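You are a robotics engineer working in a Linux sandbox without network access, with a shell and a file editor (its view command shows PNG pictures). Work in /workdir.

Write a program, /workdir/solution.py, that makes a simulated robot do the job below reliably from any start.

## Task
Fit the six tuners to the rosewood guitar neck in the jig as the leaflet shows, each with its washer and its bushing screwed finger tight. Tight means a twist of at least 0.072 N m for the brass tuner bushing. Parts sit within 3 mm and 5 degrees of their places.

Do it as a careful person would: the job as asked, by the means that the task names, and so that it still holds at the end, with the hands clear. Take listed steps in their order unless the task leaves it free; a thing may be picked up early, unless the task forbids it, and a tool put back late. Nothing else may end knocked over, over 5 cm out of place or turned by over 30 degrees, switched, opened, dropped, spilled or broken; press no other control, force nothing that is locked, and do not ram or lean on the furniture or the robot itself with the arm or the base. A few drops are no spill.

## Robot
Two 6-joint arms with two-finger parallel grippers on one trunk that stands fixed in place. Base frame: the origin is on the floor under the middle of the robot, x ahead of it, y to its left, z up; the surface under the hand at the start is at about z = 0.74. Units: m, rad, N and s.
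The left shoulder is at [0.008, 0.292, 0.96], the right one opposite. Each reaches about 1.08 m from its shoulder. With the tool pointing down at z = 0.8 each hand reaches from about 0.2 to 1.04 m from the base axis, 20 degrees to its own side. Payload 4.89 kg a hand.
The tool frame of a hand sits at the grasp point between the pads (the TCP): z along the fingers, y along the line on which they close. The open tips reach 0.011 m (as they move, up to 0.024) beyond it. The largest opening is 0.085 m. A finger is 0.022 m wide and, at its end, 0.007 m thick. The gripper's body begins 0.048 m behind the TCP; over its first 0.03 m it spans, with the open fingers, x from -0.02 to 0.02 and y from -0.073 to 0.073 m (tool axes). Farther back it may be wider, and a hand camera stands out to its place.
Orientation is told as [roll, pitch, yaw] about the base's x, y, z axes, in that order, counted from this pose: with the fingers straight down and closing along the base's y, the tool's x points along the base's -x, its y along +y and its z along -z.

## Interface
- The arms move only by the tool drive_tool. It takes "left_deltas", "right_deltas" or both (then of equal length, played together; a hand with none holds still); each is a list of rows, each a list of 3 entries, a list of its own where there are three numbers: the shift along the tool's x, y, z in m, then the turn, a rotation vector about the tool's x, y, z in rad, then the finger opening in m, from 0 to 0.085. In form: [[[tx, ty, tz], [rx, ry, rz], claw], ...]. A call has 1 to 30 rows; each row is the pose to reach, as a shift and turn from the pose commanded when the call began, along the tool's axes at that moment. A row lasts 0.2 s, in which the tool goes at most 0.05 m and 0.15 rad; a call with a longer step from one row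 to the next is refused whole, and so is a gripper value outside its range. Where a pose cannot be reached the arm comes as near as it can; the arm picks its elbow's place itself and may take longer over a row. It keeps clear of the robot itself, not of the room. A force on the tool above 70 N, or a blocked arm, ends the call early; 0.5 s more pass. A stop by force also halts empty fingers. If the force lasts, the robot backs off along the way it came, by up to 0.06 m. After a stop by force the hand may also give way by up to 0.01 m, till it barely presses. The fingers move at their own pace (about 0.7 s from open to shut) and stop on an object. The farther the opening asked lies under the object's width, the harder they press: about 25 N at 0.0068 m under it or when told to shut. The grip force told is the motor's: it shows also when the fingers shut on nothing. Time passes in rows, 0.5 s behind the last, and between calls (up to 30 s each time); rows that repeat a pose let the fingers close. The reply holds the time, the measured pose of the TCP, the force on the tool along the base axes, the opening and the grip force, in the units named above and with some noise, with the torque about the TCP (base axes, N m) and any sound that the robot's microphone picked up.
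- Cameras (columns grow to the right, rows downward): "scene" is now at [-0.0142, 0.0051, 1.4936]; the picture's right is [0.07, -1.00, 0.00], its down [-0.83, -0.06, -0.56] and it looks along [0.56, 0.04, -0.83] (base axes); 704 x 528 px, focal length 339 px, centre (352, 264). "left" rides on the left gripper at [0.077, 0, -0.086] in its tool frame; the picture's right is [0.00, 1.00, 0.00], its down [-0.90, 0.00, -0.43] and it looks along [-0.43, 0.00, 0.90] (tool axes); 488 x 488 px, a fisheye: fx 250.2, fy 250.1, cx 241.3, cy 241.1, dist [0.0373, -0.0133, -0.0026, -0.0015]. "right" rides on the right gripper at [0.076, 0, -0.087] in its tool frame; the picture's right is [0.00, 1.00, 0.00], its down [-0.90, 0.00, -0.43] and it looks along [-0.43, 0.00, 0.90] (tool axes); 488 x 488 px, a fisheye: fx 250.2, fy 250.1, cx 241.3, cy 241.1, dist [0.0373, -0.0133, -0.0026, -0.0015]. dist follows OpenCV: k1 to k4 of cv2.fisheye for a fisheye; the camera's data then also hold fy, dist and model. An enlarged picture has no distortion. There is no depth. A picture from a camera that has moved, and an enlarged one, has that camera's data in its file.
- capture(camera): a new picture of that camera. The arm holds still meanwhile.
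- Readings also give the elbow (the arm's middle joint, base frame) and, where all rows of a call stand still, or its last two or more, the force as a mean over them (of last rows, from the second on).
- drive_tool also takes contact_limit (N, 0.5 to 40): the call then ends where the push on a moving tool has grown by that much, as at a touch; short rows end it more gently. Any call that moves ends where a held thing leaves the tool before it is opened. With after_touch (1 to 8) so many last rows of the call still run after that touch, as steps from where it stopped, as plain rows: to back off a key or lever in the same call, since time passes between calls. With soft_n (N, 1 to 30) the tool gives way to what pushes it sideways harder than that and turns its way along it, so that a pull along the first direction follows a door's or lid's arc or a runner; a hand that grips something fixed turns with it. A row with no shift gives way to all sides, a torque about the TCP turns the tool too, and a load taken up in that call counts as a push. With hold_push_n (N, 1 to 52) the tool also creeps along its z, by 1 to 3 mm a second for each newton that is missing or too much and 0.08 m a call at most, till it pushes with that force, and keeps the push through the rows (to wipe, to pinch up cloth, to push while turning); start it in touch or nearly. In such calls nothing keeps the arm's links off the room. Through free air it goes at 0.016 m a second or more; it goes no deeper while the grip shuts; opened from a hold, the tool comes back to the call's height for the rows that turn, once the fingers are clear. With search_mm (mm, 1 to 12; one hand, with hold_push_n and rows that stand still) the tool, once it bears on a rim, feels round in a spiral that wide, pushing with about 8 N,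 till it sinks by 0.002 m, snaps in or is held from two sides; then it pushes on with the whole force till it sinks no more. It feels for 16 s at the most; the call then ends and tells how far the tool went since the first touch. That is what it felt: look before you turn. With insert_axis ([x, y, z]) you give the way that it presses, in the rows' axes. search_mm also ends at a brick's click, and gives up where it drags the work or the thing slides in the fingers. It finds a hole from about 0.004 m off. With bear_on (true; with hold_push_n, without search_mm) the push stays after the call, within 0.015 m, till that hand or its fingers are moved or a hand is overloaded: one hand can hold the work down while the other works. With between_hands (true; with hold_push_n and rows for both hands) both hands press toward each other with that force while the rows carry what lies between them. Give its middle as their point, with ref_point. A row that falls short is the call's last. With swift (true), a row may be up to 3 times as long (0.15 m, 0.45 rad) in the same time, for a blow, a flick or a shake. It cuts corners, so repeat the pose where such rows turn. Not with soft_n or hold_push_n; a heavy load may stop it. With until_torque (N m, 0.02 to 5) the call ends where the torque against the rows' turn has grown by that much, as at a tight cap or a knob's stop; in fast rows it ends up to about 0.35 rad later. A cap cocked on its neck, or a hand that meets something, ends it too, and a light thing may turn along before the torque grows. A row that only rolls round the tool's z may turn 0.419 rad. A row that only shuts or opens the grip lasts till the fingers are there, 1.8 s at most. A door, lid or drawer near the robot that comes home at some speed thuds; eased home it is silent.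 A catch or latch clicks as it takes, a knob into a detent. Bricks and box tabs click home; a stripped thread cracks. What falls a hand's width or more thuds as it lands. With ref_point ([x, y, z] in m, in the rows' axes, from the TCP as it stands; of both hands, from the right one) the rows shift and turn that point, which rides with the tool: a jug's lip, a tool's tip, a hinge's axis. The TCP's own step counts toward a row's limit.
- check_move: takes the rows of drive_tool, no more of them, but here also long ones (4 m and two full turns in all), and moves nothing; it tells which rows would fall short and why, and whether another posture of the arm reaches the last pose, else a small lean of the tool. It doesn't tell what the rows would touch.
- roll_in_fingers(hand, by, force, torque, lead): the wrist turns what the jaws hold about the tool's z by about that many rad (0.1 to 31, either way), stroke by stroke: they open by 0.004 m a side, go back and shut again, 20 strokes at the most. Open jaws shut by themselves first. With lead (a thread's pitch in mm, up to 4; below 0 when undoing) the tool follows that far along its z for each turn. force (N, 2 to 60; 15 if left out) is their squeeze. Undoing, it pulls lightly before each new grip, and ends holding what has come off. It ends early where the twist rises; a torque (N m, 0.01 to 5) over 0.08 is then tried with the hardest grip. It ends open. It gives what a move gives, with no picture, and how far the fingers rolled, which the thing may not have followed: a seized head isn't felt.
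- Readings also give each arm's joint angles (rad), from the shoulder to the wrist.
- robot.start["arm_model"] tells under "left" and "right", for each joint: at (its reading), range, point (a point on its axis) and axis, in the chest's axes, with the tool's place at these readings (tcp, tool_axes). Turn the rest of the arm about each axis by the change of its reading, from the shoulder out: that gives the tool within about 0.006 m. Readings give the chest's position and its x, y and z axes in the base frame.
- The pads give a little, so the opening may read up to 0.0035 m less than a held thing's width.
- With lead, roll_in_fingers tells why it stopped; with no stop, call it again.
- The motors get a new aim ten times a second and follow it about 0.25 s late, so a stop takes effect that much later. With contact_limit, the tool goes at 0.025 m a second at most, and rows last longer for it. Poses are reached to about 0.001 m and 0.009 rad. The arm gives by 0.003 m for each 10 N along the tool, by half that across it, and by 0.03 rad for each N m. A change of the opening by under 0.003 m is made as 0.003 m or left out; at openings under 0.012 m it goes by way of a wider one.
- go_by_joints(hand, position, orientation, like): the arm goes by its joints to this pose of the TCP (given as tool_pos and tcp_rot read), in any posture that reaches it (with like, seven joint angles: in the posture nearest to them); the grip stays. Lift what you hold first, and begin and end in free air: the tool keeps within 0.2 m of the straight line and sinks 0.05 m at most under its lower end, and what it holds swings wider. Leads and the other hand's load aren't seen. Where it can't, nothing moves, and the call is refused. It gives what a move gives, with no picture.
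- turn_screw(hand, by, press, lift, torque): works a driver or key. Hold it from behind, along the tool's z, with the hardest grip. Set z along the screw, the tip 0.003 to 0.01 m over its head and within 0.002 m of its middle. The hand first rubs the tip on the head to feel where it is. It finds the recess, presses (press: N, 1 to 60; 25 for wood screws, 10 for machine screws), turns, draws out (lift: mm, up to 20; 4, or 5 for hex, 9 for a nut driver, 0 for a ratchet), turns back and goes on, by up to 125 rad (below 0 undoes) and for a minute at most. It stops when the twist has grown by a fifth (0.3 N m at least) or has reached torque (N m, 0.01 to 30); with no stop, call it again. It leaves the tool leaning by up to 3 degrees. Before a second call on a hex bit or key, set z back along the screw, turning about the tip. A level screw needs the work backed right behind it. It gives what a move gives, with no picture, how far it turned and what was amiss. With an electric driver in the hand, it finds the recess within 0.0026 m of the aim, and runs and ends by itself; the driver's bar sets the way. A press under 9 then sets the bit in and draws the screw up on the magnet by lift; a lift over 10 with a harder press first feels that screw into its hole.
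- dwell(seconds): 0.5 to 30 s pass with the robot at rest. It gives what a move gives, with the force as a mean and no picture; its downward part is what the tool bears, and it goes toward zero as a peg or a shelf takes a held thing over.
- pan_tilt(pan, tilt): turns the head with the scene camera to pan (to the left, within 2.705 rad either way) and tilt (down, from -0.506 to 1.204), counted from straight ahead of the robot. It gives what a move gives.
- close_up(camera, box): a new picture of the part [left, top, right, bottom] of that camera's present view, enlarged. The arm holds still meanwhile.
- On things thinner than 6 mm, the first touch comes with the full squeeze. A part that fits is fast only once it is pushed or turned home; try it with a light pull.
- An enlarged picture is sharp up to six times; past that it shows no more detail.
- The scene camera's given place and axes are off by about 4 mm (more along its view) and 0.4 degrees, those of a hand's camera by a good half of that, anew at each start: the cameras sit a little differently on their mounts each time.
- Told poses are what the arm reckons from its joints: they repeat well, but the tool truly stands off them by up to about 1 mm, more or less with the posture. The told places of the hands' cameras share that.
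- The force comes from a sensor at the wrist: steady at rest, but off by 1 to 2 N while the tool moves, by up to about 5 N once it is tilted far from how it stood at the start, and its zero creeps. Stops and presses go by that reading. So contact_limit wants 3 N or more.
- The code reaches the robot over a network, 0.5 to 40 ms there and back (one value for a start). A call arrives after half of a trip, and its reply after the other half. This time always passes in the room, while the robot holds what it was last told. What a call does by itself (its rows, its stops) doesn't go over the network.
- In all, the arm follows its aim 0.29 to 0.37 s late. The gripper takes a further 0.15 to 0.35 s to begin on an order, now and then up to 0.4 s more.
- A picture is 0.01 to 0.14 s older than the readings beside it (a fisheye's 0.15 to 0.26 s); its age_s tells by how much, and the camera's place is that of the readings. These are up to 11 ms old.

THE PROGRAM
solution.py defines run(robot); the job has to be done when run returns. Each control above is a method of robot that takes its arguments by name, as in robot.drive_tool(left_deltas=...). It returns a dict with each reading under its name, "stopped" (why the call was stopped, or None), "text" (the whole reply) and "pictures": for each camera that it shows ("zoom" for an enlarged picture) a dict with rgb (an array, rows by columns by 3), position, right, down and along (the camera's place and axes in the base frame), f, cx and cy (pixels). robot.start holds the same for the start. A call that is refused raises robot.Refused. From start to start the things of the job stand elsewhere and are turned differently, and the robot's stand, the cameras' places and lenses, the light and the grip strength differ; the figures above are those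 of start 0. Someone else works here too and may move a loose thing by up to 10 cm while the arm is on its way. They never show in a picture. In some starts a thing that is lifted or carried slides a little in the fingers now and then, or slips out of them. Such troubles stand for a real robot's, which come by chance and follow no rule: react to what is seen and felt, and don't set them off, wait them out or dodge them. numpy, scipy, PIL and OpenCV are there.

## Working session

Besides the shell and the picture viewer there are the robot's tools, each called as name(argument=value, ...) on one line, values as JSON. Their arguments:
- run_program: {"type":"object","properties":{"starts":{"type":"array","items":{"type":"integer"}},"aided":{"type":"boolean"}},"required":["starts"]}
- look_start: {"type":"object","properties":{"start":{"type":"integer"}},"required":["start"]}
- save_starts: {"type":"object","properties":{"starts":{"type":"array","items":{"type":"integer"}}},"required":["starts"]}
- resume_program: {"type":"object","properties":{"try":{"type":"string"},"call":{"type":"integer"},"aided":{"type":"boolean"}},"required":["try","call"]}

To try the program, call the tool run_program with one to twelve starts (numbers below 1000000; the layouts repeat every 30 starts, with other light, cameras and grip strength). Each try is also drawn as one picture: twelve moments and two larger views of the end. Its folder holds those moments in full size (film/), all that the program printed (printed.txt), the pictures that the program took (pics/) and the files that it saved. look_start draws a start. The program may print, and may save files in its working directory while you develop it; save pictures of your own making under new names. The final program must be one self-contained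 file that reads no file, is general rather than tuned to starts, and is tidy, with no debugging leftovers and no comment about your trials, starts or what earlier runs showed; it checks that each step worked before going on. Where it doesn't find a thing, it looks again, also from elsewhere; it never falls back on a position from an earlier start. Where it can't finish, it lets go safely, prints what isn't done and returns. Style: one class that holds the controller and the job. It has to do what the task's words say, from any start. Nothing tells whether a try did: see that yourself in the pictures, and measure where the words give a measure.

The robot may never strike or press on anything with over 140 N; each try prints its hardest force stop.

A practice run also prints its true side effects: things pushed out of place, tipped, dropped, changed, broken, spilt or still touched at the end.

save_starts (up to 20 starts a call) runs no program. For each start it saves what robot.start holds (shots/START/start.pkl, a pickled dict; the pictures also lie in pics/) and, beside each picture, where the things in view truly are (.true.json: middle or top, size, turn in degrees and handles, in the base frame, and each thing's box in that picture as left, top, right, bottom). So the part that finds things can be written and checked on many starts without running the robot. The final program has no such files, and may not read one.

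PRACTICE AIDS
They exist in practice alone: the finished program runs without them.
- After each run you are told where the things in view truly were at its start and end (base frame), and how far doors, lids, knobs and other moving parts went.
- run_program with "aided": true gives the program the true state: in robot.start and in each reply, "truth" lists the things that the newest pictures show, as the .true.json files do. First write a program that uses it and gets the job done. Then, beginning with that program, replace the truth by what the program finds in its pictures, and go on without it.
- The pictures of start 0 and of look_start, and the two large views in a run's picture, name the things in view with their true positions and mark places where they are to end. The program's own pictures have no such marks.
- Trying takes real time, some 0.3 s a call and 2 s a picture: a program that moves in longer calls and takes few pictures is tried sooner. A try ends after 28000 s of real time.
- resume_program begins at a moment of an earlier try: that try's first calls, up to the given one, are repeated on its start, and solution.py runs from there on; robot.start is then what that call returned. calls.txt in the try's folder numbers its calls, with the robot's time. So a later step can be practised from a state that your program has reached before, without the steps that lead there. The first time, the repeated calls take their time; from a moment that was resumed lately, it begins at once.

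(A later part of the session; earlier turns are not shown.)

```bash
cd /workdir; cat src/55_setup.py src/60_handling.py
```

```text
    # ------------------------------------------------------------ getting ready

    def find_jig(self):
        """Find the jig's red plate with the head's camera, then with the left hand's."""
        middle = np.array([0.6, 0.0, self.floor + PLATE_HEIGHT])
        for pan, tilt in ((0, 1.0), (0.4, 0.9), (-0.4, 0.9), (0, 0.7)):
            for hand in (LEFT, RIGHT):
                self.park(hand, middle + [0.4, 0, 0])
            self.call("pan_tilt", pan=pan, tilt=tilt)
            view = make_view(self.call("capture", camera="scene")["pictures"]["scene"])
            for guess in find_shapes(view, [PLATE], middle, (0.4, 0.6))[:2]:
                near = self.look_down(guess.position, 0.28, 0.12)
                found = find_shapes(near, [PLATE], guess.position, 0.11)
                if found and found[0].score > 0.5:
                    self.jig = refine(found[0], [near], (5, 5, 3, 0, 0, 2), (4, 3, 2, 1))
                    return
        raise RuntimeError("the jig is nowhere to be seen")

    def on_mat(self, x, y):
        """The point of the mat at this offset from the jig's plate."""
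        return point_of(self.jig, [x, y, 0]) * [1, 1, 0] + self.floor * UP

    def calibrate_left(self):
        """Fit the left camera's place on its hand, and the jig's place, to views from several sides.
        A light touch on the plate tells its height."""
        self.make_room(LEFT, self.jig.position)
        views = []
        for turned, before, height in ((-90, 65, 70), (-90, 0, 70), (90, 65, 70), (90, 0, 70), (0, 65, 60), (0, 0, 50)):
            point = np.array([before, 0, height]) * MM
            self.travel(LEFT, pose_for(point, self.jig.position, yaw_of(self.jig.axes) + turned * DEG), WIDE)
            views.append(self.look(LEFT, self.jig.position, 0.065))
        self.set_claw({LEFT: 12 * MM})
        if not self.feel_down(LEFT, 0.045, step=MM):
            raise RuntimeError("the jig's plate is not where it was seen")
        level = self.pose(LEFT)[2] - TIP[2]
        self.lift(LEFT, 0.03)

        def scene(x):
            return [(mounted(view, x[:6]), placed(PLATE.holes, [*x[6:8], level], turn(x[8])), view.hand) for view in views]

        guess = [*self.mount[LEFT], *self.jig.position[:2], yaw_of(self.jig.axes)]
        x, shares = fit_outlines([-paintedness(view) for view in views], scene, guess,
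                                 MOUNT_SPREAD + [6 * MM, 6 * MM, DEG], MOUNT_REACHES)
        if np.median(shares) < 0.6:
            raise RuntimeError("the left camera's views of the jig do not agree")
        self.mount[LEFT] = x[:6]
        self.jig = make_thing(PLATE, np.array([*x[6:8], level]), turn(x[8]))
        self.floor = level - PLATE_HEIGHT
        self.note("jig", self.jig.position * 1000, x[8])  #dev

    def calibrate_right(self):
        """Fit the right camera's place on its hand to views of the fingers over the mat."""
        spot = self.on_mat(-0.12, -0.3) + 0.08 * UP
        self.make_room(RIGHT, spot)
        self.travel(RIGHT, pose_for(TIP, spot, self.outward(RIGHT, spot), 20 * DEG))
        views = []
        for opening in (45 * MM, 14 * MM):
            self.set_claw({RIGHT: opening})
            views.append(self.look(RIGHT, spot + 5 * MM * UP, opening / 2 + 14 * MM))

        def scene(x):
            return [(mounted(view, x[:6]), placed(finger_pads(view.opening + x[6]), *view.tool), view.hand[2:])
                    for view in views]

        x, shares = fit_outlines([greyness(view) for view in views], scene, [*self.mount[RIGHT], 0],
                                 MOUNT_SPREAD + [0.3 * MM], MOUNT_REACHES)
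        if np.mean(shares) < 0.5:
            raise RuntimeError("the right camera does not show the fingers clearly")
        self.mount[RIGHT] = x[:6]

    # ------------------------------------------------------------ finding, taking and putting

    def top_of_jig(self):
        return point_of(self.jig, NECK_SEAT) if self.seats else self.jig.position

    def survey(self, family, spot):
        """Look at what lies round a spot, at its height, and remember the loose things of a family."""
        found = filter(self.is_loose, find_shapes(self.look_down(spot, 0.33, 0.15), family, spot, 0.135))
        on_top = spot[2] > self.floor + 20 * MM
        self.seen = [*found, *(thing for thing in self.seen
                               if on_top or not is_among(thing, family) or abs(thing.position - spot).max() > 0.135)]
        self.note("seen", [(t.kind.name, t.position.round(3).tolist(), round(float(t.score), 2)) for t in self.seen])  #dev

    def recall(self, kinds):
        while any(is_among(thing, kinds) for thing in self.seen):
            yield self.seen.pop([is_among(thing, kinds) for thing in self.seen].index(True))

    def candidates(self, kinds, family, tiles):
        """What may be a loose thing of the kinds: after a setback first what has fallen on the jig, then
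        what was seen before, what a look at each tile of the mat shows, and last the rest of the family.
        Each new search looks from other places, since glare can hide a thing."""
        if self.setbacks:
            self.survey(family, self.top_of_jig())
        yield from self.recall(kinds)
        aside = (0, 0, 0.09, -0.09)[self.setbacks % 4]
        for x, y in np.roll(tiles, -(self.setbacks // 2), axis=0):
            self.survey(family, self.on_mat(x, max(y + aside, -0.53)) + kinds[0].rest * UP)
            yield from self.recall(kinds)
        yield from self.recall(family)

    def is_loose(self, thing):
        """False for what is fitted already, and for what was sought at a height that its place does not have."""
        x, y, z = (thing.position - self.jig.position) @ self.jig.axes
        over_jig = abs(x) < (0.045 if self.seats else 0.06) and y < 0.075
        return x > BENCH_FRONT and (thing.kind is NECK or (z > -10 * MM) == over_jig) and not any(
            thing.kind.tint is part.kind.tint and np.linalg.norm((thing.position - part.position)[:2]) < 9 * MM
            for part in self.fitted)

    def match(self, view, kind, spot, half):
        return min(find_shapes(view, [kind], spot, half), default=None,
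                   key=lambda thing: np.linalg.norm(thing.position - spot) - 0.03 * thing.score)

    def find(self, kinds, family, tiles, radius):
        """A loose thing of the kinds as seen from close above, and that view."""
        for guess in self.candidates(kinds, family, tiles):
            view = self.look_down(guess.position, 0.2, radius)
            matches = filter(None, (self.match(view, kind, guess.position, 0.03) for kind in family))
            fits = [refine(thing, [view], (2, 2, 0, 0, 0, 8), (2, 1.5, 1, 0.5)) for thing in matches]
            self.note("close", [(t.kind.name, round(float(t.score), 2)) for t in fits])  #dev
            best = max(filter(self.is_loose, fits), key=lambda fit: fit.score, default=None)
            if best and is_among(best, kinds) and best.score > best.kind.least:
                return best, view
        raise LookupError(f"no loose {kinds[0].name} is to be seen")

    def pinpoint(self, hand, thing, above, kinds):
        """Which of the kinds a thing is, and its place, from a slanted view and the one from above."""
        view = self.look(hand, thing.position + thing.kind.height * UP, 0.035)
        levels = np.r_[self.floor + np.array([-MAT_THICKNESS, 0, thing.kind.rest]), self.top_of_jig()[2]]
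        fits = []
        for again in filter(None, (self.match(view, kind, thing.position, 0.02) for kind in kinds)):
            guess = make_thing(again.kind, crossing((above, thing), (view, again)), thing.axes)
            fits.append(refine(guess, [above, view], (2, 2, 3, 0, 0, 5), (2, 1.5, 1, 0.5, 0.4)))
        self.note("fits", [(t.kind.name, round((t.position[2] - self.floor) * 1000, 1), round(float(t.score), 2)) for t in fits])  #dev
        best = max(fits, key=lambda fit: fit.score + 0.2 * any(abs(levels - fit.position[2]) < 2 * MM), default=None)
        if best is None or best.score < 0.3:
            raise LookupError(f"the {thing.kind.name} has moved")
        level = levels[abs(levels - best.position[2]).argmin()]
        if abs(best.position[2] - level) < 3 * MM:
            ray = best.position + best.kind.height * UP - view.position
            best.position += ray * (level - best.position[2]) / ray[2]
            best = refine(best, [view], (1, 1, 0, 0, 0, 2), (1, 0.5))
        return best

    def in_jig(self, points):
        """Which points lie in the room that the jig, the neck and the tuners take up."""
        x, y, z = ((points - self.jig.position) @ self.jig.axes).T
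        top = self.top_of_jig()[2] - self.jig.position[2] - 4 * MM
        keys = (abs(x) < 62 * MM) & (abs(y) < 60 * MM) & (abs(z - 4 * MM) < 9 * MM)
        taken = (z < top) & (y < 0.09) & (abs(x) < 44 * MM) | keys & bool(self.seats)
        for part in self.fitted:
            taken |= (np.linalg.norm((points - part.position)[:, :2], axis=1) < 8 * MM) & (z < 36 * MM)
        return taken

    def clutter(self, thing, view):
        """A plan of how far each point round a small thing is from what stands higher than its ground."""
        own = silhouette(view, placed(thing.kind.solid, thing.position, thing.axes)).astype(np.float32)
        tints = np.dstack([greenness(view), np.maximum(brassiness(view), silveriness(view)), own])
        plan, grid = plan_view(view, tints, thing.position + 4 * MM * UP, 0.04, 0.5 * MM)
        green, metal, own = np.moveaxis(plan, -1, 0)
        others = 1 - cv2.dilate(own, np.ones((9, 9), np.uint8))
        if thing.position[2] > self.floor + 20 * MM:
            raised_ground = 0
        elif np.average(green, weights=cv2.dilate(own, np.ones((15, 15), np.uint8)) * others) < 0.5:
            raised_ground = green
        else:
            raised_ground = ndimage.white_tophat(1 - np.pad(green, 20, "edge"), 36)[20:-20, 20:-20]
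        taken = (np.maximum(raised_ground, metal) * others > 0.5).astype(np.uint8)
        taken = cv2.morphologyEx(taken, cv2.MORPH_OPEN, np.ones((4, 4), np.uint8))
        away, within = (cv2.distanceTransform(mask, cv2.DIST_L2, 5) for mask in (1 - taken, taken))
        return (np.minimum(away, 20) - within) * 0.5 * MM, grid

    def grasp_pose(self, hand, thing, grasp):
        spot = point_of(thing, grasp.point)
        return pose_for(grasp.at, spot, self.wrist_yaw(hand, spot, yaw_of(thing.axes) + grasp.turned), grasp.pitch)

    def hindrance(self, hand, thing, grasp, clutter):
        """How much the arm's reach, the jig and the thing's neighbours speak against a grasp."""
        pose = self.grasp_pose(hand, thing, grasp)
        if not 0.27 < self.distance(hand, wrist_of(pose)) < 0.92:
            return np.inf
        fingers, links = placed(hand_points(grasp.opening), pose[:3], tool_axes(pose))
        cost = 20 * self.in_jig(np.vstack([fingers, links])).sum() ** 0.25
        cost += 2 * max(abs(pose[3] - self.outward(hand, pose[:3])) - 2.3, 0)
        low = fingers[fingers[:, 2] < thing.position[2] + 13 * MM]
        if clutter and len(low):
            distances, grid = clutter
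            gaps = ndimage.map_coordinates(distances, (low - grid[0, 0])[:, :2].T / (0.5 * MM), order=1, mode="nearest")
            cost += 1.5 * max(2.5 - gaps.min() / MM, 0) + 30 * np.mean(gaps < 0)
        return cost

    def choose(self, thing, options, clutter=None):
        """The hand, the left if it can, and the best grasp of those that options gives with their costs."""
        for hand in (LEFT, RIGHT):
            self.make_room(hand, thing.position)
            rated = [(cost + self.hindrance(hand, thing, grasp, clutter) + 2 * self.setbacks * self.dice.random(), grasp)
                     for cost, grasp in options]
            rated = sorted((pair for pair in rated if np.isfinite(pair[0])), key=lambda pair: pair[0])
            self.note("grasps", hand, [(round(c, 1), round(g.turned / DEG), round(g.pitch / DEG), round(g.at[0] * 1000)) for c, g in rated[:4]])  #dev
            for _, grasp in rated[:12]:
                pose = self.grasp_pose(hand, thing, grasp)
                if self.route(hand, raised(pose, grasp.hover), raised(pose, -0.012)):
                    return hand, grasp
        raise LookupError(f"the {thing.kind.name} is out of reach")

    def hover(self, hand, thing, grasp, opening=None):
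        self.make_room(hand, thing.position)
        self.travel(hand, raised(self.grasp_pose(hand, thing, grasp), grasp.hover), opening or grasp.opening)

    def take(self, hand, thing, grasp):
        """Come down on a thing, grip it and lift it; returns its pose in the tool's frame,
        with the thing centred and squared by the fingers."""
        pose = self.grasp_pose(hand, thing, grasp)
        if self.claw[hand] != grasp.opening:
            self.set_claw({hand: grasp.opening})
        self.move(hand, raised(pose, grasp.hover))
        if self.feel_down(hand, grasp.hover, step=3 * MM):
            if self.pose(hand)[2] > pose[2] + grasp.slack:
                raise LookupError(f"something is in the way of the {thing.kind.name}")
            if thing.kind is not WASHER:
                self.lift(hand, MM)
        held = self.to_tool(hand, make_thing(thing.kind, thing.position, turn(pose[3] - grasp.turned)))
        held.position[1] -= point_of(held, grasp.point)[1]
        self.set_claw({hand: 0.0})
        self.taken_at[hand] = self.aim[hand]
        self.check_grip(hand, grasp)
        self.lift(hand, grasp.hover, step=0.02, hold=2)
        self.check_grip(hand, grasp)
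        return held

    def carry(self, hand, pose):
        """Take a small part along the front of the jig rather than over the neck, where it could get lost."""
        (x, y, _), (_, far, _) = (np.array([self.aim[hand], pose])[:, :3] - self.jig.position) @ self.jig.axes
        corner = np.r_[self.on_mat(-0.095, min(far, 0.09)) + CLEAR * UP, pose[3:]]
        if x < -0.04 and y < -0.07 < far and self.route(hand, corner):
            self.travel(hand, corner)
        self.travel(hand, pose)

    def check_grip(self, hand, grasp):
        if not grasp.width - 3.5 * MM < self.width(hand) < grasp.width + 2.5 * MM:
            raise LookupError("the fingers do not hold the part")

    def to_tool(self, hand, thing):
        pose = self.pose(hand)
        axes = tool_axes(pose)
        return make_thing(thing.kind, (thing.position - pose[:3]) @ axes, axes.T @ thing.axes, thing.score)

    def from_tool(self, hand, held):
        pose = self.pose(hand)
        axes = tool_axes(pose)
        return make_thing(held.kind, pose[:3] + axes @ held.position, axes @ held.axes, held.score)

    def in_hand(self, hand, held, radius):
        """The pose of a held thing in the tool's frame, as the camera sees it now."""
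        thing = self.from_tool(hand, held)
        view = self.look(hand, point_of(thing, np.vstack(held.kind.edged).mean(0)), radius)
        thing = refine(thing, [view], (1.5, 0.5, 0.3, 0.3, 1, 3), (3, 2, 1, 0.5, 0.4), view.tool[1])
        self.note("in hand", thing.score)  #dev
        if thing.score < thing.kind.least + 0.1:
            raise LookupError(f"the {thing.kind.name} has slid in the fingers")
        return self.to_tool(hand, thing)

    def carrying_pose(self, held, position, axes, near_yaw):
        """The tool pose that gives a held thing this position and these axes."""
        tool = axes @ held.axes.T
        return make_pose(position - tool @ held.position, tool, near_yaw)

    def thread_on(self, hand, point, top, depth, push):
        """Let the ring whose lower end is at a point of the tool's frame down over the top of a post.
        Where it meets the top, try beside it."""
        for miss in [np.zeros(3), *ring(0.8 * MM, 0, 5), *ring(1.6 * MM, 0, 8)]:
            self.settle(hand, point, top + miss + 2 * MM * UP)
            self.feel_down(hand, depth + 2 * MM, push)
            pose = self.pose(hand)
            sunk = top[2] - pose[2] - tool_axes(pose)[2] @ point
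            self.note("sunk", sunk * 1000, miss * 1000)  #dev
            if sunk > 6 * MM:
                return
            self.lift(hand, sunk + 3 * MM)
        raise LookupError("the part does not go over the post")

    def release(self, hand, opening, height):
        self.set_claw({hand: opening})
        self.lift(hand, height, step=0.02)

    def put_down(self, hand, held, grasp, spot, yaw, pitch):
        """Set a held thing down on a spot with the tool at this pitch, and at this yaw or as near to it
        as the arm can; remember it there."""
        points = np.vstack(placed(held.kind.solid, held.position, held.axes) + finger_pads(grasp.width))
        self.make_room(hand, spot)
        for aside in np.radians([0, -25, 25, -60, 60, -120, 120]):
            pose = pose_for(held.position, spot, self.wrist_yaw(hand, spot, yaw + aside), pitch)
            pose[2] = spot[2] - (points @ tool_axes(pose)[2]).min() + 12 * MM
            if self.route(hand, pose, raised(pose, -15 * MM)):
                break
        else:
            raise LookupError(f"the {held.kind.name} cannot be put down")
        self.carry(hand, pose)
        self.feel_down(hand, 24 * MM, step=2 * MM)
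        self.seen.insert(0, make_thing(held.kind, spot, np.eye(3)))
        self.release(hand, grasp.opening, grasp.hover)

    def free_spot(self, near, room):
        """The point of the mat nearest to a wish that has this much bare mat all round it."""
        view = self.look_down(near, 0.33, 0.16)
        bare, grid = plan_view(view, greenness(view), near, 0.15, 2 * MM)
        clear = cv2.distanceTransform(np.pad(bare > 0.5, 1).astype(np.uint8), cv2.DIST_L2, 5)[1:-1, 1:-1] * 2 * MM
        cramped = np.maximum(0, 0.33 - np.linalg.norm((grid - self.base[LEFT])[..., :2], axis=-1))
        cost = np.linalg.norm(grid - near, axis=-1) + 30 * np.maximum(0, room - clear) + 10 * cramped
        return grid[np.unravel_index(cost.argmin(), cost.shape)]
```

```bash
cd /workdir; cat src/65_tuners.py src/70_neck.py src/75_washers.py
```

```text
    # ------------------------------------------------------------ the tuners

    def tuner_grasps(self, tuner):
        """By the body, to set it in; failing that by the post, to bring it to a better place."""
        by_body = make_grasp([0, 0, 5.5 * MM], 0.0 if tuner.kind is BASS else np.pi, 0, 26 * MM, 19.5 * MM, 40 * MM)
        by_post = [make_grasp(tuner.kind.post - 2 * MM * UP, turned * DEG, pitch * DEG, 20 * MM, 6 * MM, 35 * MM)
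                   for pitch in (0, 20, 32) for turned in range(0, 360, 30)]
        return [(4.0 * self.setbacks, by_body)] + [(7 + 2 * grasp.pitch, grasp) for grasp in by_post]

    def toppled_grasps(self, tuner):
        """By the post with its tip toward the camera, to stand it up; failing that any way, to move it.
        At the post the fingers feel their way down to the ground."""
        post = tuner.kind.post * [1, 1, 0] + [5 * MM, 0, -6 * MM]
        key = np.r_[tuner.kind.key[:2], max(tuner.kind.key[2] - 6 * MM, 3 * MM)]
        return [((turned != 180 or pitch > 0) * 10 + abs(pitch + 20) / 15,
                 make_grasp(point, turned * DEG, pitch * DEG, 19 * MM, 5.5 * MM, 55 * MM, slack=slack * MM))
                for point, turned, slack in ((post, 180, 11), (post, 0, 11), (key, 90, 4), (key, 270, 4))
                for pitch in (-20, 0, 22)]

    def fit_tuner(self, place):
        kind, turned = (BASS, 0.0) if POCKETS[place][0] < 0 else (TREBLE, np.pi)
        goal = make_thing(kind, point_of(self.jig, POCKETS[place] - POCKET_DEPTH * UP), self.jig.axes @ turn(turned))
        if not (self.setbacks and self.tuner_sits(goal)):
            tuner, above = self.find([kind, *TOPPLED], TUNERS, TUNER_TILES, 0.05)
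            toppled = tuner.kind is not kind
            options = self.toppled_grasps(tuner) if toppled else self.tuner_grasps(tuner)
            hand, grasp = self.choose(tuner, options, self.clutter(tuner, above))
            nearer = hand == RIGHT or grasp.width < 10 * MM
            spot = self.free_spot(self.on_mat(0, 0.13), 45 * MM) if nearer else None
            self.hover(hand, tuner, grasp, 60 * MM)
            held = self.take(hand, tuner if toppled else self.pinpoint(hand, tuner, above, [kind]), grasp)
            if nearer:
                righting = toppled and hand == LEFT and grasp.turned == np.pi and grasp.pitch <= 0
                lean = (90 * DEG, 60 * DEG) if righting else (self.outward(hand, spot), grasp.pitch)
                self.put_down(hand, held, grasp, spot, *lean)
                return False
            self.set_tuner(held, grasp, goal)
            if not self.tuner_sits(goal):
                raise LookupError(f"the {kind.name} does not sit in its pocket")
        self.fitted.append(goal)

    def set_tuner(self, held, grasp, goal):
        over = goal.position + (POCKET_DEPTH + 2 * MM) * UP
        self.travel(LEFT, self.carrying_pose(held, over + 10 * MM * UP, goal.axes, 0.0))
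        self.check_grip(LEFT, grasp)
        held = self.in_hand(LEFT, held, 0.03)
        self.note("held", held.position * 1000, held.score)  #dev
        self.move(LEFT, self.carrying_pose(held, over, goal.axes, 0.0), hold=2)
        self.settle(LEFT, held.position, over)
        self.feel_down(LEFT, POCKET_DEPTH + 4 * MM)
        self.note("depth", (self.from_tool(LEFT, held).position - goal.position) * 1000)  #dev
        self.release(LEFT, grasp.opening, 45 * MM)

    def tuner_sits(self, goal):
        views = self.look_round(goal.position + 9 * MM * UP, 40 * MM, 40 * MM, 0.035)
        tuner = refine(goal, views, (2, 2, 2, 0, 0, 4), (4, 3, 2, 1, 0.5))
        self.note("seated", (tuner.position - goal.position) * 1000, wrap(yaw_of(tuner.axes) - yaw_of(goal.axes)) / DEG, tuner.score)  #dev
        return abs(tuner.position - goal.position).max() < 1.8 * MM and tuner.score > 0.4

    # ------------------------------------------------------------ the neck

    def lower_neck(self):
        neck, above = self.find([NECK], [NECK], NECK_TILES, 0.075)
        neck = refine(neck, [above], (1, 1, 2, 0, 0, 1), (1, 0.5, 0.4))
        grasps = {}
        for hand, (along, width) in NECK_GRIPS.items():
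            turned = -90 * DEG if hand == LEFT else 90 * DEG
            grasps[hand] = make_grasp([0, along, -15 * MM], turned, 0, width + 16 * MM, width, 45 * MM)
            self.travel(hand, raised(self.grasp_pose(hand, neck, grasps[hand]), 45 * MM), grasps[hand].opening)
        view = self.look(LEFT, neck.position, 0.06)
        neck = refine(neck, [above, view], (2, 2, 2, 0, 0, 1), (2, 1, 0.5, 0.4))
        self.note("neck", neck.position * 1000, yaw_of(neck.axes), neck.score)  #dev
        if neck.score < 0.5:
            raise LookupError("the neck has moved")
        poses = {hand: self.grasp_pose(hand, neck, grasp) for hand, grasp in grasps.items()}
        if not self.drive(poses, step=4 * MM, contact_limit=4):
            raise LookupError("something is in the way of the neck")
        self.set_claw({LEFT: 0.0, RIGHT: 0.0})
        self.taken_at.update(poses)
        for hand, grasp in grasps.items():
            self.check_grip(hand, grasp)
        held = self.to_tool(LEFT, neck)
        seat = make_thing(NECK, point_of(self.jig, NECK_SEAT), self.jig.axes)
        over = make_thing(NECK, seat.position + 33 * MM * UP, seat.axes)
        self.carry_neck(neck, make_thing(NECK, neck.position + (over.position - neck.position + 8 * MM) * UP, neck.axes))
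        self.carry_neck(self.from_tool(LEFT, held), make_thing(NECK, over.position + 8 * MM * UP, over.axes))
        for _ in range(4):
            neck = self.from_tool(LEFT, held)
            view = self.look(LEFT, point_of(neck, [0, -0.022, 0]), 0.04)
            neck = refine(neck, [view], (2, 2, 2, 0.3, 1, 0.5), (3, 2, 1, 0.5, 0.4))
            held = self.to_tool(LEFT, neck)
            miss = neck.position - over.position
            self.note("neck miss", miss * 1000, Rotation.from_matrix(neck.axes @ over.axes.T).as_rotvec() * 1000, neck.score)  #dev
            if np.linalg.norm(miss[:2]) < 0.6 * MM and abs(miss[2]) < 2 * MM:
                break
            self.carry_neck(neck, over)
        self.press_neck_home(held, seat)
        self.set_claw({hand: grasp.opening for hand, grasp in grasps.items()})
        self.drive({hand: raised(self.aim[hand], 0.05) for hand in grasps}, step=0.02)

    def press_neck_home(self, held, seat):
        """Let the neck down; where it hangs on a post or a collar, ease it to the side and try again."""
        for miss in [*ring(MM, 0, 4), *ring(1.5 * MM, 0, 4) @ turn(45 * DEG)]:
            height = self.from_tool(LEFT, held).position[2] - seat.position[2]
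            self.drive({hand: raised(aim, -height - 5 * MM) for hand, aim in self.aim.items()},
                       step=1.5 * MM, contact_limit=8)
            neck = self.from_tool(LEFT, held)
            self.note("neck down", (neck.position - seat.position) * 1000)  #dev
            if neck.position[2] - seat.position[2] < 3 * MM:
                return
            self.carry_neck(neck, make_thing(NECK, np.r_[(seat.position + miss)[:2], neck.position[2] + 3 * MM], seat.axes))
        raise RuntimeError("the neck does not go down over the posts")

    def check_neck(self):
        """Feel that the headstock lies on the tuners, and see that a post stands in each of its holes."""
        face = point_of(self.jig, NECK_SEAT)
        self.make_room(LEFT, face)
        self.travel(LEFT, pose_for(TIP, point_of(self.jig, NECK_SEAT + [0, 22 * MM, 20 * MM]), yaw_of(self.jig.axes)), 12 * MM)
        self.feel_down(LEFT, 25 * MM, step=MM)
        height = self.pose(LEFT)[2] - TIP[2] - face[2]
        self.lift(LEFT, 0.03)
        view = self.look_down(face, 0.19, 0.06)
        seats = [make_thing(SEAT, point_of(self.jig, NECK_SEAT + hole), np.eye(3)) for hole in HOLES]
        found = [refine(seat, [view], (1.5, 1.5, 0, 0, 0, 0), (2, 1, 0.5)) for seat in seats]
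        self.note("neck check", height * 1000, [(((f.position - s.position) * 1000).round(1)[:2].tolist(), round(float(f.score), 2)) for f, s in zip(found, seats)])  #dev
        if abs(height) > 2.5 * MM or np.median([seat.score for seat in found]) < 0.4:
            raise RuntimeError("the neck does not lie on the tuners")
        self.seats = [seat.position for seat in seats]

    def carry_neck(self, neck, goal):
        """Move both hands so that the neck between them goes from one pose to another, kept level."""
        turned = wrap(yaw_of(goal.axes) - yaw_of(neck.axes))
        goals = {hand: np.r_[goal.position + turn(turned) @ (aim[:3] - neck.position), aim[3:] + [turned, 0, 0]]
                 for hand, aim in self.aim.items()}
        if not self.drive(goals, step=0.015, hold=3):
            raise RuntimeError("the neck was stopped on its way")

    # ------------------------------------------------------------ the washers

    def washer_grasps(self):
        """By the rim, best across the rail and with the hand upright."""
        return [(abs(np.cos(turned)) + 8 * pitch,
                 make_grasp([0, 0, 1.7 * MM], turned, pitch, 21 * MM, 14.5 * MM, slack=3.5 * MM,
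                            at=TIP - np.array([6.3 * bool(pitch), 0, 4.7]) * MM))
                for pitch in np.radians([0, 15, 28]) for turned in np.radians(range(0, 360, 15))]

    def fit_washer(self, place):
        seat = self.seats[place]
        if not (self.setbacks and self.washer_lies(seat, self.look_down(seat, 0.17, 0.015))):
            washer, above = self.find([WASHER], [WASHER], FRONT_TILES, 0.04)
            washer.axes = self.jig.axes
            hand, grasp = self.choose(washer, self.washer_grasps(), self.clutter(washer, above))
            spot = self.free_spot(self.on_mat(-0.11, -0.13), 22 * MM) if hand == RIGHT else None
            self.hover(hand, washer, grasp)
            held = self.take(hand, self.pinpoint(hand, washer, above, [WASHER]), grasp)
            if hand == RIGHT:
                self.put_down(hand, held, grasp, spot, self.outward(hand, spot), grasp.pitch)
                return False
            self.set_washer(held, grasp, seat)
            if not self.washer_lies(seat, self.look(LEFT, seat, 0.015)):
                raise LookupError("the washer does not lie round its post")
        self.fitted.append(make_thing(WASHER, seat, np.eye(3)))

    def set_washer(self, held, grasp, seat):
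        yaw = self.outward(LEFT, seat)
        self.carry(LEFT, pose_for(held.position, seat + 35 * MM * UP, yaw, grasp.pitch))
        self.check_grip(LEFT, grasp)
        was = held.position  #dev
        held = self.in_hand(LEFT, held, 0.015)
        self.note("held", was * 1000, held.position * 1000, held.score)  #dev
        hole = refine(make_thing(SEAT, seat, np.eye(3)), [self.look(LEFT, seat, 0.015)],
                      (1.5, 1.5, 0, 0, 0, 0), (2, 1, 0.5, 0.4))
        self.note("seat", (hole.position - seat) * 1000, hole.score)  #dev
        top = hole.position + POST_HEIGHT * UP
        self.move(LEFT, pose_for(held.position, top + 2 * MM * UP, yaw, grasp.pitch), hold=2)
        self.thread_on(LEFT, held.position, top, POST_HEIGHT + 3 * MM, 3)
        self.release(LEFT, grasp.opening, 30 * MM)

    def washer_lies(self, seat, view):
        washer = refine(make_thing(WASHER, seat, np.eye(3)), [view], (1.5, 1.5, 0, 0, 0, 0), (3, 2, 1, 0.5))
        self.note("washer", (washer.position - seat) * 1000, washer.score)  #dev
        return washer.score > 0.4 and np.linalg.norm(washer.position - seat) < 2.8 * MM
```

```bash
cd /workdir; cat src/80_bushings.py src/85_job.py src/90_run.py; cat build.py; cat lint.py; cat ed.py
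```

```text
    # ------------------------------------------------------------ the bushings

    def bushing_grasps(self, bushing):
        """Best square on it, with the middle of upright fingers; else askew, with their corners, or leaning."""
        lying = is_among(bushing, LYING)
        places = [(0, TIP + np.array([shift, 0, -5]) * MM) for shift in (-9, -7, -5, 0, 5, 7, 9)]
        places += [(pitch * DEG, pad_corner(pitch * DEG, 5.3 * MM)) for pitch in (18, 30, 42)]
        options = []
        for turned in range(0, 360, 15):
            askew = abs((turned + 45) % 90 - 45) if lying else abs(turned % 60 - 30)
            endwise = lying and (turned + 45) % 180 >= 90
            point = [-4.5 * MM * (endwise or lying and askew > 20), 0, 6 * MM]
            for pitch, at in places:
                cost = 4 * pitch if pitch else (at[0] / (8 * MM)) ** 4 + 0.1 * abs(at[0] + 5 * MM * (not lying)) / MM
                grasp = make_grasp(point, turned * DEG, pitch, (19 + askew / 15) * MM, 14 * MM, at=at, slack=4.5 * MM)
                options.append((cost + askew / 15 + 0.5 * endwise, grasp))
        return options

    def lay_ready(self, bushing, above):
        """Bring a bushing a step nearer to lying on free mat with its head toward the left."""
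        hand, grasp = self.choose(bushing, self.bushing_grasps(bushing), self.clutter(bushing, above))
        if hand == RIGHT:
            spot = self.free_spot(self.on_mat(-0.11, -0.13), 22 * MM)
        else:
            spot = self.staging = self.free_spot(self.on_mat(0, 0.15), 45 * MM)
        self.hover(hand, bushing, grasp)
        bushing = self.pinpoint(hand, bushing, above, LYING if is_among(bushing, LYING) else STANDING)
        held = self.take(hand, bushing, grasp)
        yaw, pitch = self.outward(hand, spot), grasp.pitch
        if hand == LEFT and not pitch:
            if is_among(bushing, LYING):
                yaw = self.wrist_yaw(hand, spot, (1 + round(grasp.turned / (90 * DEG))) * 90 * DEG)
            else:
                yaw, pitch = 90 * DEG, 72 * DEG
        self.put_down(hand, held, grasp, spot, yaw, pitch)

    def fit_bushing(self, place):
        seat = self.seats[place]
        if not (self.setbacks and self.bushing_on(seat)):
            bushing, above = self.find(BUSHINGS, BUSHINGS, FRONT_TILES, 0.04)
            if (self.staging is None or np.linalg.norm(bushing.position - self.staging) > 0.025
                    or not is_among(bushing, LYING) or abs(wrap(yaw_of(bushing.axes) - 90 * DEG)) > 25 * DEG):
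                self.lay_ready(bushing, above)
                return False
            self.set_bushing(bushing, above, seat)
            if not self.bushing_on(seat):
                raise LookupError("the bushing does not stand on its post")
        self.screw_down(seat)
        self.fitted.append(make_thing(UPRIGHT, seat, np.eye(3)))

    def set_bushing(self, bushing, above, seat):
        """Take a lying bushing with the hand leaning, swing it upright and let it down over a post."""
        self.travel(LEFT, pose_for(TIP, bushing.position + 30 * MM * UP, 0.0), 19 * MM)
        bushing = self.pinpoint(LEFT, bushing, above, LYING)
        grasp = make_grasp(bushing.kind.head, np.pi, -45 * DEG, 19 * MM, 14 * MM, at=pad_corner(-45 * DEG, 5.5 * MM))
        self.hover(LEFT, bushing, grasp)
        held = self.take(LEFT, bushing, grasp)
        held = make_thing(HEAD, point_of(held, held.kind.head), held.axes @ held.kind.frame)
        upright = self.jig.axes @ turn(-90 * DEG)
        top = seat + POST_HEIGHT * UP
        pose = self.carrying_pose(held, top, upright, 90 * DEG)
        pose[:3] = top - tool_axes(pose) @ BETWEEN_FINGERS
        self.lift(LEFT, 0.06)
        self.travel(LEFT, pose)
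        self.check_grip(LEFT, grasp)
        top = find_circles(self.look(LEFT, top, 0.012), top, [2.2 * MM, 3 * MM], 2.5 * MM)
        self.note("top", (top - seat) * 1000)  #dev
        face = point_of(self.from_tool(LEFT, held), HEAD_HEIGHT / 2 * UP)
        bore = find_circles(self.look(LEFT, face, 0.012), face, [3.2 * MM, 3.45 * MM], 3 * MM)
        self.note("bore", (bore - face) * 1000)  #dev
        end = self.to_tool(LEFT, make_thing(HEAD, bore - (HEAD_HEIGHT + THREAD_LENGTH) * UP, upright))
        self.move(LEFT, self.carrying_pose(end, top + 2 * MM * UP, upright, 90 * DEG), hold=2)
        self.thread_on(LEFT, end.position, top, 10 * MM, 6)
        self.release(LEFT, grasp.opening, 30 * MM)

    def bushing_on(self, seat):
        """The head of the bushing on a post as two views show it, or None."""
        views = self.look_round(seat + 8 * MM * UP, 21 * MM, 22 * MM, 0.016)
        guesses = [make_thing(HEAD, seat + height * MM * UP, turn(yaw * DEG)) for height in (4, 8, 12) for yaw in (0, 30)]
        head = max((refine(guess, views, (1, 1, 3, 1, 1, 15), (3, 2, 1, 0.5, 0.4)) for guess in guesses),
                   key=lambda head: head.score)
        self.note("head", (head.position - seat) * 1000, yaw_of(head.axes) / DEG, head.score)  #dev
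        return head if head.score > 0.4 and np.linalg.norm((head.position - seat)[:2]) < 2.5 * MM else None

    def reach_round(self, axis, yaw):
        """Put the open fingers round a bushing's head, with their tips just over the washer."""
        tips = axis + 3.5 * MM * UP
        self.travel(LEFT, pose_for(TIP, tips, yaw), 22 * MM)
        self.settle(LEFT, TIP, tips)

    def roll(self, angle, torque):
        """Turn a bushing in the fingers, stroke by stroke; True if its twist stopped them."""
        reply = self.call("roll_in_fingers", hand=LEFT, by=angle, force=15, torque=torque,
                          lead=np.sign(angle) * THREAD_PITCH_MM)
        self.aim[LEFT], self.claw[LEFT] = self.pose(LEFT), self.width(LEFT)
        return "twist" in (reply["stopped"] or "")

    def screw_down(self, axis):
        """Run a bushing down its thread until its head meets the washer, and tighten it."""
        for _ in range(4):
            self.reach_round(axis, self.aim[LEFT][3])
            if self.roll(11.8, 0.1):
                break
        self.release(LEFT, 22 * MM, 26 * MM)
        head = self.bushing_on(axis)
        if head is None or head.position[2] - axis[2] > WASHER_TOP + HEAD_HEIGHT / 2 + 1.2 * MM:
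            raise LookupError("the bushing's head is not down on its washer")
        self.snug(axis, yaw_of(head.axes) + 30 * DEG)

    def snug(self, axis, flats):
        """With the fingers on the head's flats, turn it on by small steps till the wrist feels twice
        the twist that is needed, or the fingers ride up the corners with less."""
        self.reach_round(axis, self.wrist_yaw(LEFT, axis, flats, 60 * DEG))
        zero = np.mean([self.call("dwell", seconds=0.5)["left_moment"][2] for _ in range(3)])
        self.set_claw({LEFT: 0.0})
        twists = [0.0]
        while len(twists) < 20 and min(twists[-2:]) < 2 * TIGHT:
            self.move(LEFT, self.aim[LEFT] - [0, 0, 0, 5 * DEG, 0, 0])
            twists.append(self.now["left_moment"][2] - zero)
        self.note("twists", np.round(twists, 3))  #dev
        self.release(LEFT, 22 * MM, 26 * MM)
        if sorted(twists)[-2] < 1.4 * TIGHT:
            raise LookupError("the bushing is not tight")

    # ------------------------------------------------------------ the job

    def let_go(self):
        """Put back what the hands still hold, open them and lift them clear."""
        shut = [hand for hand in (LEFT, RIGHT) if self.claw[hand] == 0]
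        holding = [hand for hand in self.taken_at if self.width(hand) > 3 * MM]
        if any(np.linalg.norm(self.aim[hand] - self.taken_at[hand]) > 3 * MM for hand in holding):
            for poses in (self.aim, self.taken_at):
                self.drive({hand: raised(poses[hand], self.floor + CLEAR - poses[hand][2]) for hand in holding}, step=0.02)
            self.drive({hand: self.taken_at[hand] for hand in holding}, step=2 * MM, contact_limit=3)
        if shut:
            self.set_claw({hand: min(max(self.width(hand) + 10 * MM, 22 * MM), WIDE) for hand in shut})
        for hand, aim in list(self.aim.items()):
            if aim[2] < self.floor + 0.1:
                self.drive({hand: raised(aim, self.floor + CLEAR - aim[2])}, step=0.02)

    def insist(self, step, *place):
        """Repeat a step until it is done. A step gives False when it has made headway but is not done yet."""
        if (step.__name__, place) in self.done: return  #dev
        self.setbacks = 0
        for _ in range(20):
            self.checkpoint((step.__name__, place))  #dev
            try:
                if step(*place) is not False:
                    self.done.append((step.__name__, place))  #dev
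                    return
                self.setbacks = 0
            except (LookupError, RuntimeError, self.robot.Refused) as trouble:
                self.note("TROUBLE", trouble)  #dev
                print("trouble", _calls, step.__name__, place, trouble)  #dev
                self.let_go()
                self.setbacks += 1
                if self.setbacks == 6:
                    raise RuntimeError(str(trouble)) from trouble
        raise RuntimeError("the step makes no headway")

    def work(self):
        steps = [("finding the jig", self.find_jig), ("measuring the jig", self.calibrate_left),
                 ("measuring the right camera", self.calibrate_right)]
        steps += [(f"tuner {place + 1}", self.fit_tuner, place) for place in range(6)]
        steps += [("lowering the neck", self.lower_neck), ("checking the neck", self.check_neck)]
        steps += [(f"washer {place + 1}", self.fit_washer, place) for place in range(6)]
        steps += [(f"bushing {place + 1}", self.fit_bushing, place) for place in range(6)]
        try:
            while steps:
                self.insist(*steps[0][1:])
                steps.pop(0)
            print("All six tuners are fitted, each with its washer and its bushing tight.")
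        except RuntimeError as trouble:
            print(f"Stopped because {trouble}. Not done: {', '.join(step[0] for step in steps)}.")
        self.let_go()
        for hand in (LEFT, RIGHT):
            self.drive({hand: raised(self.aim[hand], 1.08 - self.aim[hand][2])})
        self.checkpoint("end")  #dev


def run(robot):
    TunerFitter(robot).work()
"""build.py [final | state-file] [extra.py]"""
import sys,glob,base64,re
src=''.join(open(f).read() for f in sorted(glob.glob('/workdir/src/*.py')))
a=sys.argv[1:]
if a[:1]==['final']:
    out=''.join(l for l in src.splitlines(True) if not l.rstrip().endswith('#dev'))
else:
    st=[x for x in a if x.endswith('.state')]; ex=[x for x in a if x.endswith('.py')]
    out=src+open('/workdir/devtail.py').read()+'_STATE=%r\n'%(base64.b64encode(open(st[0],'rb').read()).decode() if st else '')+''.join(open(x).read() for x in ex)
compile(out,'solution.py','exec'); open('/workdir/solution.py','w').write(out); print(len(out.splitlines()),'lines')
"""Static check of the final build: duplicate methods, unknown names/methods, argument counts, unused things."""
import ast,builtins,glob,sys
src=''.join(open(f).read() for f in sorted(glob.glob('/workdir/src/*.py')))
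if 'dev' not in sys.argv: src=''.join(l for l in src.splitlines(True) if not l.rstrip().endswith('#dev'))
t=ast.parse(src); cls=[n for n in t.body if isinstance(n,ast.ClassDef)][0]
M={};F={}
for D,b in ((M,cls.body),(F,t.body)):
    for n in b:
        if isinstance(n,ast.FunctionDef):
            if n.name in D: print('duplicate',n.name)
            D[n.name]=n
stores={n.id for n in ast.walk(t) if isinstance(n,ast.Name) and isinstance(n.ctx,ast.Store)}
G={n.id for s in t.body if isinstance(s,ast.Assign) for n in ast.walk(s) if isinstance(n,ast.Name) and isinstance(n.ctx,ast.Store)}|set(F)|{cls.name}|{(a.asname or a.name) for s in t.body if isinstance(s,(ast.Import,ast.ImportFrom)) for a in s.names}
loads={n.id for n in ast.walk(t) if isinstance(n,ast.Name) and isinstance(n.ctx,ast.Load)}
attrs={n.attr for n in ast.walk(t) if isinstance(n,ast.Attribute) and isinstance(n.ctx,ast.Load)}
sets={n.attr for n in ast.walk(t) if isinstance(n,ast.Attribute) and isinstance(n.ctx,ast.Store)}
for f in [*M.values(),*F.values()]:
    loc={n.id for n in ast.walk(f) if isinstance(n,ast.Name) and isinstance(n.ctx,ast.Store)}
    args={n.arg for n in ast.walk(f) if isinstance(n,ast.arg)}|{n.name for n in ast.walk(f) if isinstance(n,(ast.FunctionDef,ast.ExceptHandler))}
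    used={n.id for n in ast.walk(f) if isinstance(n,ast.Name) and isinstance(n.ctx,ast.Load)}
    for u in used-loc-args-G-set(dir(builtins)): print('unknown',u,'in',f.name)
    for u in (loc|{a.arg for a in f.args.args})-used-{'_','self'}: print('unused',u,'in',f.name)
for n in ast.walk(t):
    if isinstance(n,ast.Attribute) and isinstance(n.value,ast.Name) and n.value.id=='self' and n.attr not in M and n.attr not in sets and n.attr not in('note','keep','checkpoint'): print('no attr',n.attr,n.lineno)
    if isinstance(n,ast.Call) and not any(isinstance(a,ast.Starred) for a in n.args):
        d=None
        if isinstance(n.func,ast.Attribute) and isinstance(n.func.value,ast.Name) and n.func.value.id=='self' and n.func.attr in M: d=M[n.func.attr];k=1
        elif isinstance(n.func,ast.Name) and n.func.id in F: d=F[n.func.id];k=0
        if d:
            a=d.args; hi=len(a.args)-k; lo=hi-len(a.defaults); names=[x.arg for x in a.args]; c=len(n.args)+sum(w.arg in names for w in n.keywords)
            if c<lo or (c>hi and not a.vararg) or (not a.kwarg and any(w.arg and w.arg not in names for w in n.keywords)): print('bad call',d.name,n.lineno)
print('unused:',sorted((G-loads-{'run'})|(set(M)-attrs-{'__init__'})))
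print('long:',[i+1 for i,l in enumerate(src.splitlines()) if len(l)>120 and not l.endswith('#dev')])
def sub(f,a,b):
    f='/workdir/src/'+f if not f.startswith('/') else f
    s=open(f).read(); assert s.count(a)==1,(f,a,s.count(a)); open(f,'w').write(s.replace(a,b))
def cut(f,a,b,new):
    f='/workdir/src/'+f; s=open(f).read(); assert s.count(a)==1,(f,a,s.count(a)); i=s.index(a); j=s.index(b,i) if b else len(s)
    open(f,'w').write(s[:i]+new+s[j:])
```

```bash
cd /workdir; ls; ls tries 2>/dev/null | tail -5; cat dm.py; cat m.py; cat devtail.py; cat ev.sh tr.sh
```

```text
build.py
cal1.py
cal2.py
cal3.py
dev.py
devtail.py
dm.py
dv.py
e.py
ed.py
ev.sh
leant.py
lib0.py
lint.py
m.py
mont.py
mount0.npy
picks.py
pics
runs
shots
slips.py
solution.py
src
src_ctx4
src_ctx5
src_ctx6
start0
strip.py
summ.py
t.py
t2.py
t3.py
t4.py
tr.sh
v
x.py
x_033.py
x_flat031.py
"""dm.py run start cols scale calls... : montage of debug fits/views"""
from dv import *
run,s,cols,sc=int(sys.argv[1]),sys.argv[2],int(sys.argv[3]),float(sys.argv[4]); ims=[]
d=sorted(glob.glob(f'runs/{run:03d}_start{s}/dbg')+glob.glob(f'runs/{run:03d}_start{s}_*/dbg'))[0]
for c in sys.argv[5:]:
    if c.endswith('v'): got=[rd(f'{d}/{int(c[:-1]):04d}.view').rgb]
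    else:
        fs=sorted(glob.glob(f'{d}/{int(c):04d}_*.jpg'),key=lambda f:int(f.split('_')[-1][:-4]))
        if fs: im=cv2.imread(fs[-1])[...,::-1]; got=[im[:,k:k+488] for k in range(0,im.shape[1],488)]
        else: got=[rd(f'{d}/{int(c):04d}.view').rgb]
    for g in got:
        g=cv2.resize(np.ascontiguousarray(g),None,fx=sc,fy=sc,interpolation=cv2.INTER_AREA); cv2.putText(g,c,(4,14),0,.5,(255,255,0),1); ims.append(g)
save('v/a.png',tile(ims,cols))
from dv import *
ims=[]
for a in sys.argv[3:]:
    r,s,c=map(int,a.split(':')); ims.append(label(rd(f'runs/{r:03d}_start{s}/dbg/{c:04d}.view').rgb,a,float(sys.argv[2])))
save('v/a.png',tile(ims,int(sys.argv[1])))


# ======================================================== development harness
import pickle, base64, zlib, os, time, traceback
np.set_printoptions(precision=4, suppress=True, linewidth=200)
_trace = open('trace.txt', 'w')
def _say(*a): print(*a, file=_trace, flush=True)
os.makedirs('dbg', exist_ok=True)
_count = [0]
def _dump(o): return zlib.compress(pickle.dumps(o), 1)
_fit = fit_outlines
def fit_outlines(images, scene, guess, spread, reaches, **k):
    x, shares = _fit(images, scene, guess, spread, reaches, **k)
    ims = {}
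    for view, parts, hiding in scene(x):
        im = ims.setdefault(id(view.rgb), view.rgb.copy())
        a, b, s, n = outline(view, parts, hiding, 4); uv = project(view, np.vstack(parts))
        for u, v in np.round(uv[a] + (uv[b] - uv[a]) * s[:, None]).astype(int):
            if 0 <= u < im.shape[1] and 0 <= v < im.shape[0]: im[v, u] = (255, 0, 255)
    _count[0] += 1
    cv2.imwrite(f'dbg/{_calls[0]:04d}_{_count[0]}.jpg', np.hstack(list(ims.values()))[..., ::-1], [1, 92])
    _say(f'   fit {_calls[0]:04d}_{_count[0]}', np.round((x - np.array(guess)) * 1000, 2), np.round(shares, 2))
    return x, shares
_calls = [0]
class Dev(TunerFitter):
    def call(self, name, **a):
        _calls[0] += 1
        r = super().call(name, **a)
        o = {k: v for k, v in a.items() if 'deltas' not in k and k != 'box'}
        line = f'{_calls[0]} {self.now["clock"]} {name} {o or ""}'
        for h in (LEFT, RIGHT):
            if name != 'check_move' and (h + '_deltas' in a or a.get('hand') == h):
                n = self.now
                line += f' {h[0]} {np.round(self.pose(h) * 1000, 1)} w{n[h + "_width"] * 1000:.1f} g{n[h + "_finger_force"]} F{n[h + "_wrist_force"]} M{n[h + "_moment"]}'
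        extra = [l for l in r['text'].split('\n') if not l.startswith(('clock', 'left_', 'right_', 'chest', 'head pan', 'left joints', 'right joints'))]
        if name not in ('close_up', 'capture'): line += ' | ' + ' '.join(extra)[:430].replace('the force on the tool changed by as much as was asked; the commanded pose now lies on the row\'s line, as far along as the tool got', 'TOUCH')
        _say(line)
        if name == 'close_up' and r.get('truth'): _say('T', [(t['name'][-7:], t['centre'], t['yaw'], t['tilt'], t['foot_top_z']) for t in r['truth'] if ('bushing' in t['name'] or 'washer' in t['name']) and t['centre'][2] > .78])
        return r
    def look(self, *a):
        v = super().look(*a)
        open(f'dbg/{_calls[0]:04d}.view', 'wb').write(_dump(v))
        return v
    def note(self, *a): _say('>>', *a)
    def keep(self, name, *o): open(f'dbg/{name}.pkl', 'wb').write(_dump(o))
    def checkpoint(self, name):
        st = {k: v for k, v in vars(self).items() if k not in ('robot', 'now')}
        st['lens'] = {h: {**l, 'rgb': np.zeros((l['rgb'].shape[0], 0))} for h, l in self.lens.items()}
        f = open(f'dbg/{_calls[0]:04d}.state', 'wb'); p = _P(f); p.dump((st, _calls[0])); f.close()
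        _say('== checkpoint', _calls[0], name)
_KINDS = {v.name: v for v in list(globals().values()) if isinstance(v, SimpleNamespace) and hasattr(v, 'tint')}
for _n, _k in enumerate(TOPPLED): _k.name += str(_n); _KINDS[_k.name] = _k
class _P(pickle.Pickler):
    def persistent_id(self, o): return o.name if isinstance(o, SimpleNamespace) and hasattr(o, 'tint') else None
class _U(pickle.Unpickler):
    def persistent_load(self, n): return _KINDS[n]
def run(robot):
    import io
    if _STATE:
        job = Dev.__new__(Dev); st, _calls[0] = _U(io.BytesIO(base64.b64decode(_STATE))).load()
        vars(job).update(staging=None, setbacks=0, dice=np.random.default_rng(0)); vars(job).update(st); job.robot = robot; job.now = robot.start
        if 'left_tool_pos' not in job.now: job.now = robot.dwell(seconds=0.5)
    else: job = Dev(robot)
    try: _MAIN(job)
    except Exception: _say(traceback.format_exc()); raise
def _MAIN(job): job.work()
#!/bin/bash
# ev.sh run start from to [width]: events only, each with the number of the last call
f=$(ls -d runs/$(printf %03d $1)_start$2 runs/$(printf %03d $1)_start$2_* 2>/dev/null | head -1)/trace.txt
awk -v a=$3 -v b=$4 '/^[0-9]+ [0-9.]+ /{n=$1} n>=a&&n<=b&&/^(>>|==|   fit|Trace)/{print n, $0}' $f | sed -E 's/np\.float64\(([^)]*)\)/\1/g; s/ +/ /g; s/([0-9]\.[0-9]{2})[0-9]{3,}/\1/g; s/ tuner//g' | cut -c1-${5:-160}
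#!/bin/bash
# tr.sh run start from to : compact trace
f=$(ls -d runs/$(printf %03d $1)_start$2 runs/$(printf %03d $1)_start$2_* 2>/dev/null | head -1)/trace.txt
awk -v a=$3 -v b=$4 '/^[0-9]+ [0-9.]+ /{n=$1} n>=a&&n<=b' $f | grep -v 'check_move  | every' | sed -E 's/ drive_tool//; s/ +/ /g; s/np\.float64\(([^)]*)\)/\1/g; s/\{.camera.: .(left|right).\}/\1/; s/\{.contact_limit.: ([0-9.]+)\}/CL\1/; s/stopped in row [0-9]+ \((left|right) hand\): //; s/\| $//' | cut -c1-${5:-200}
```

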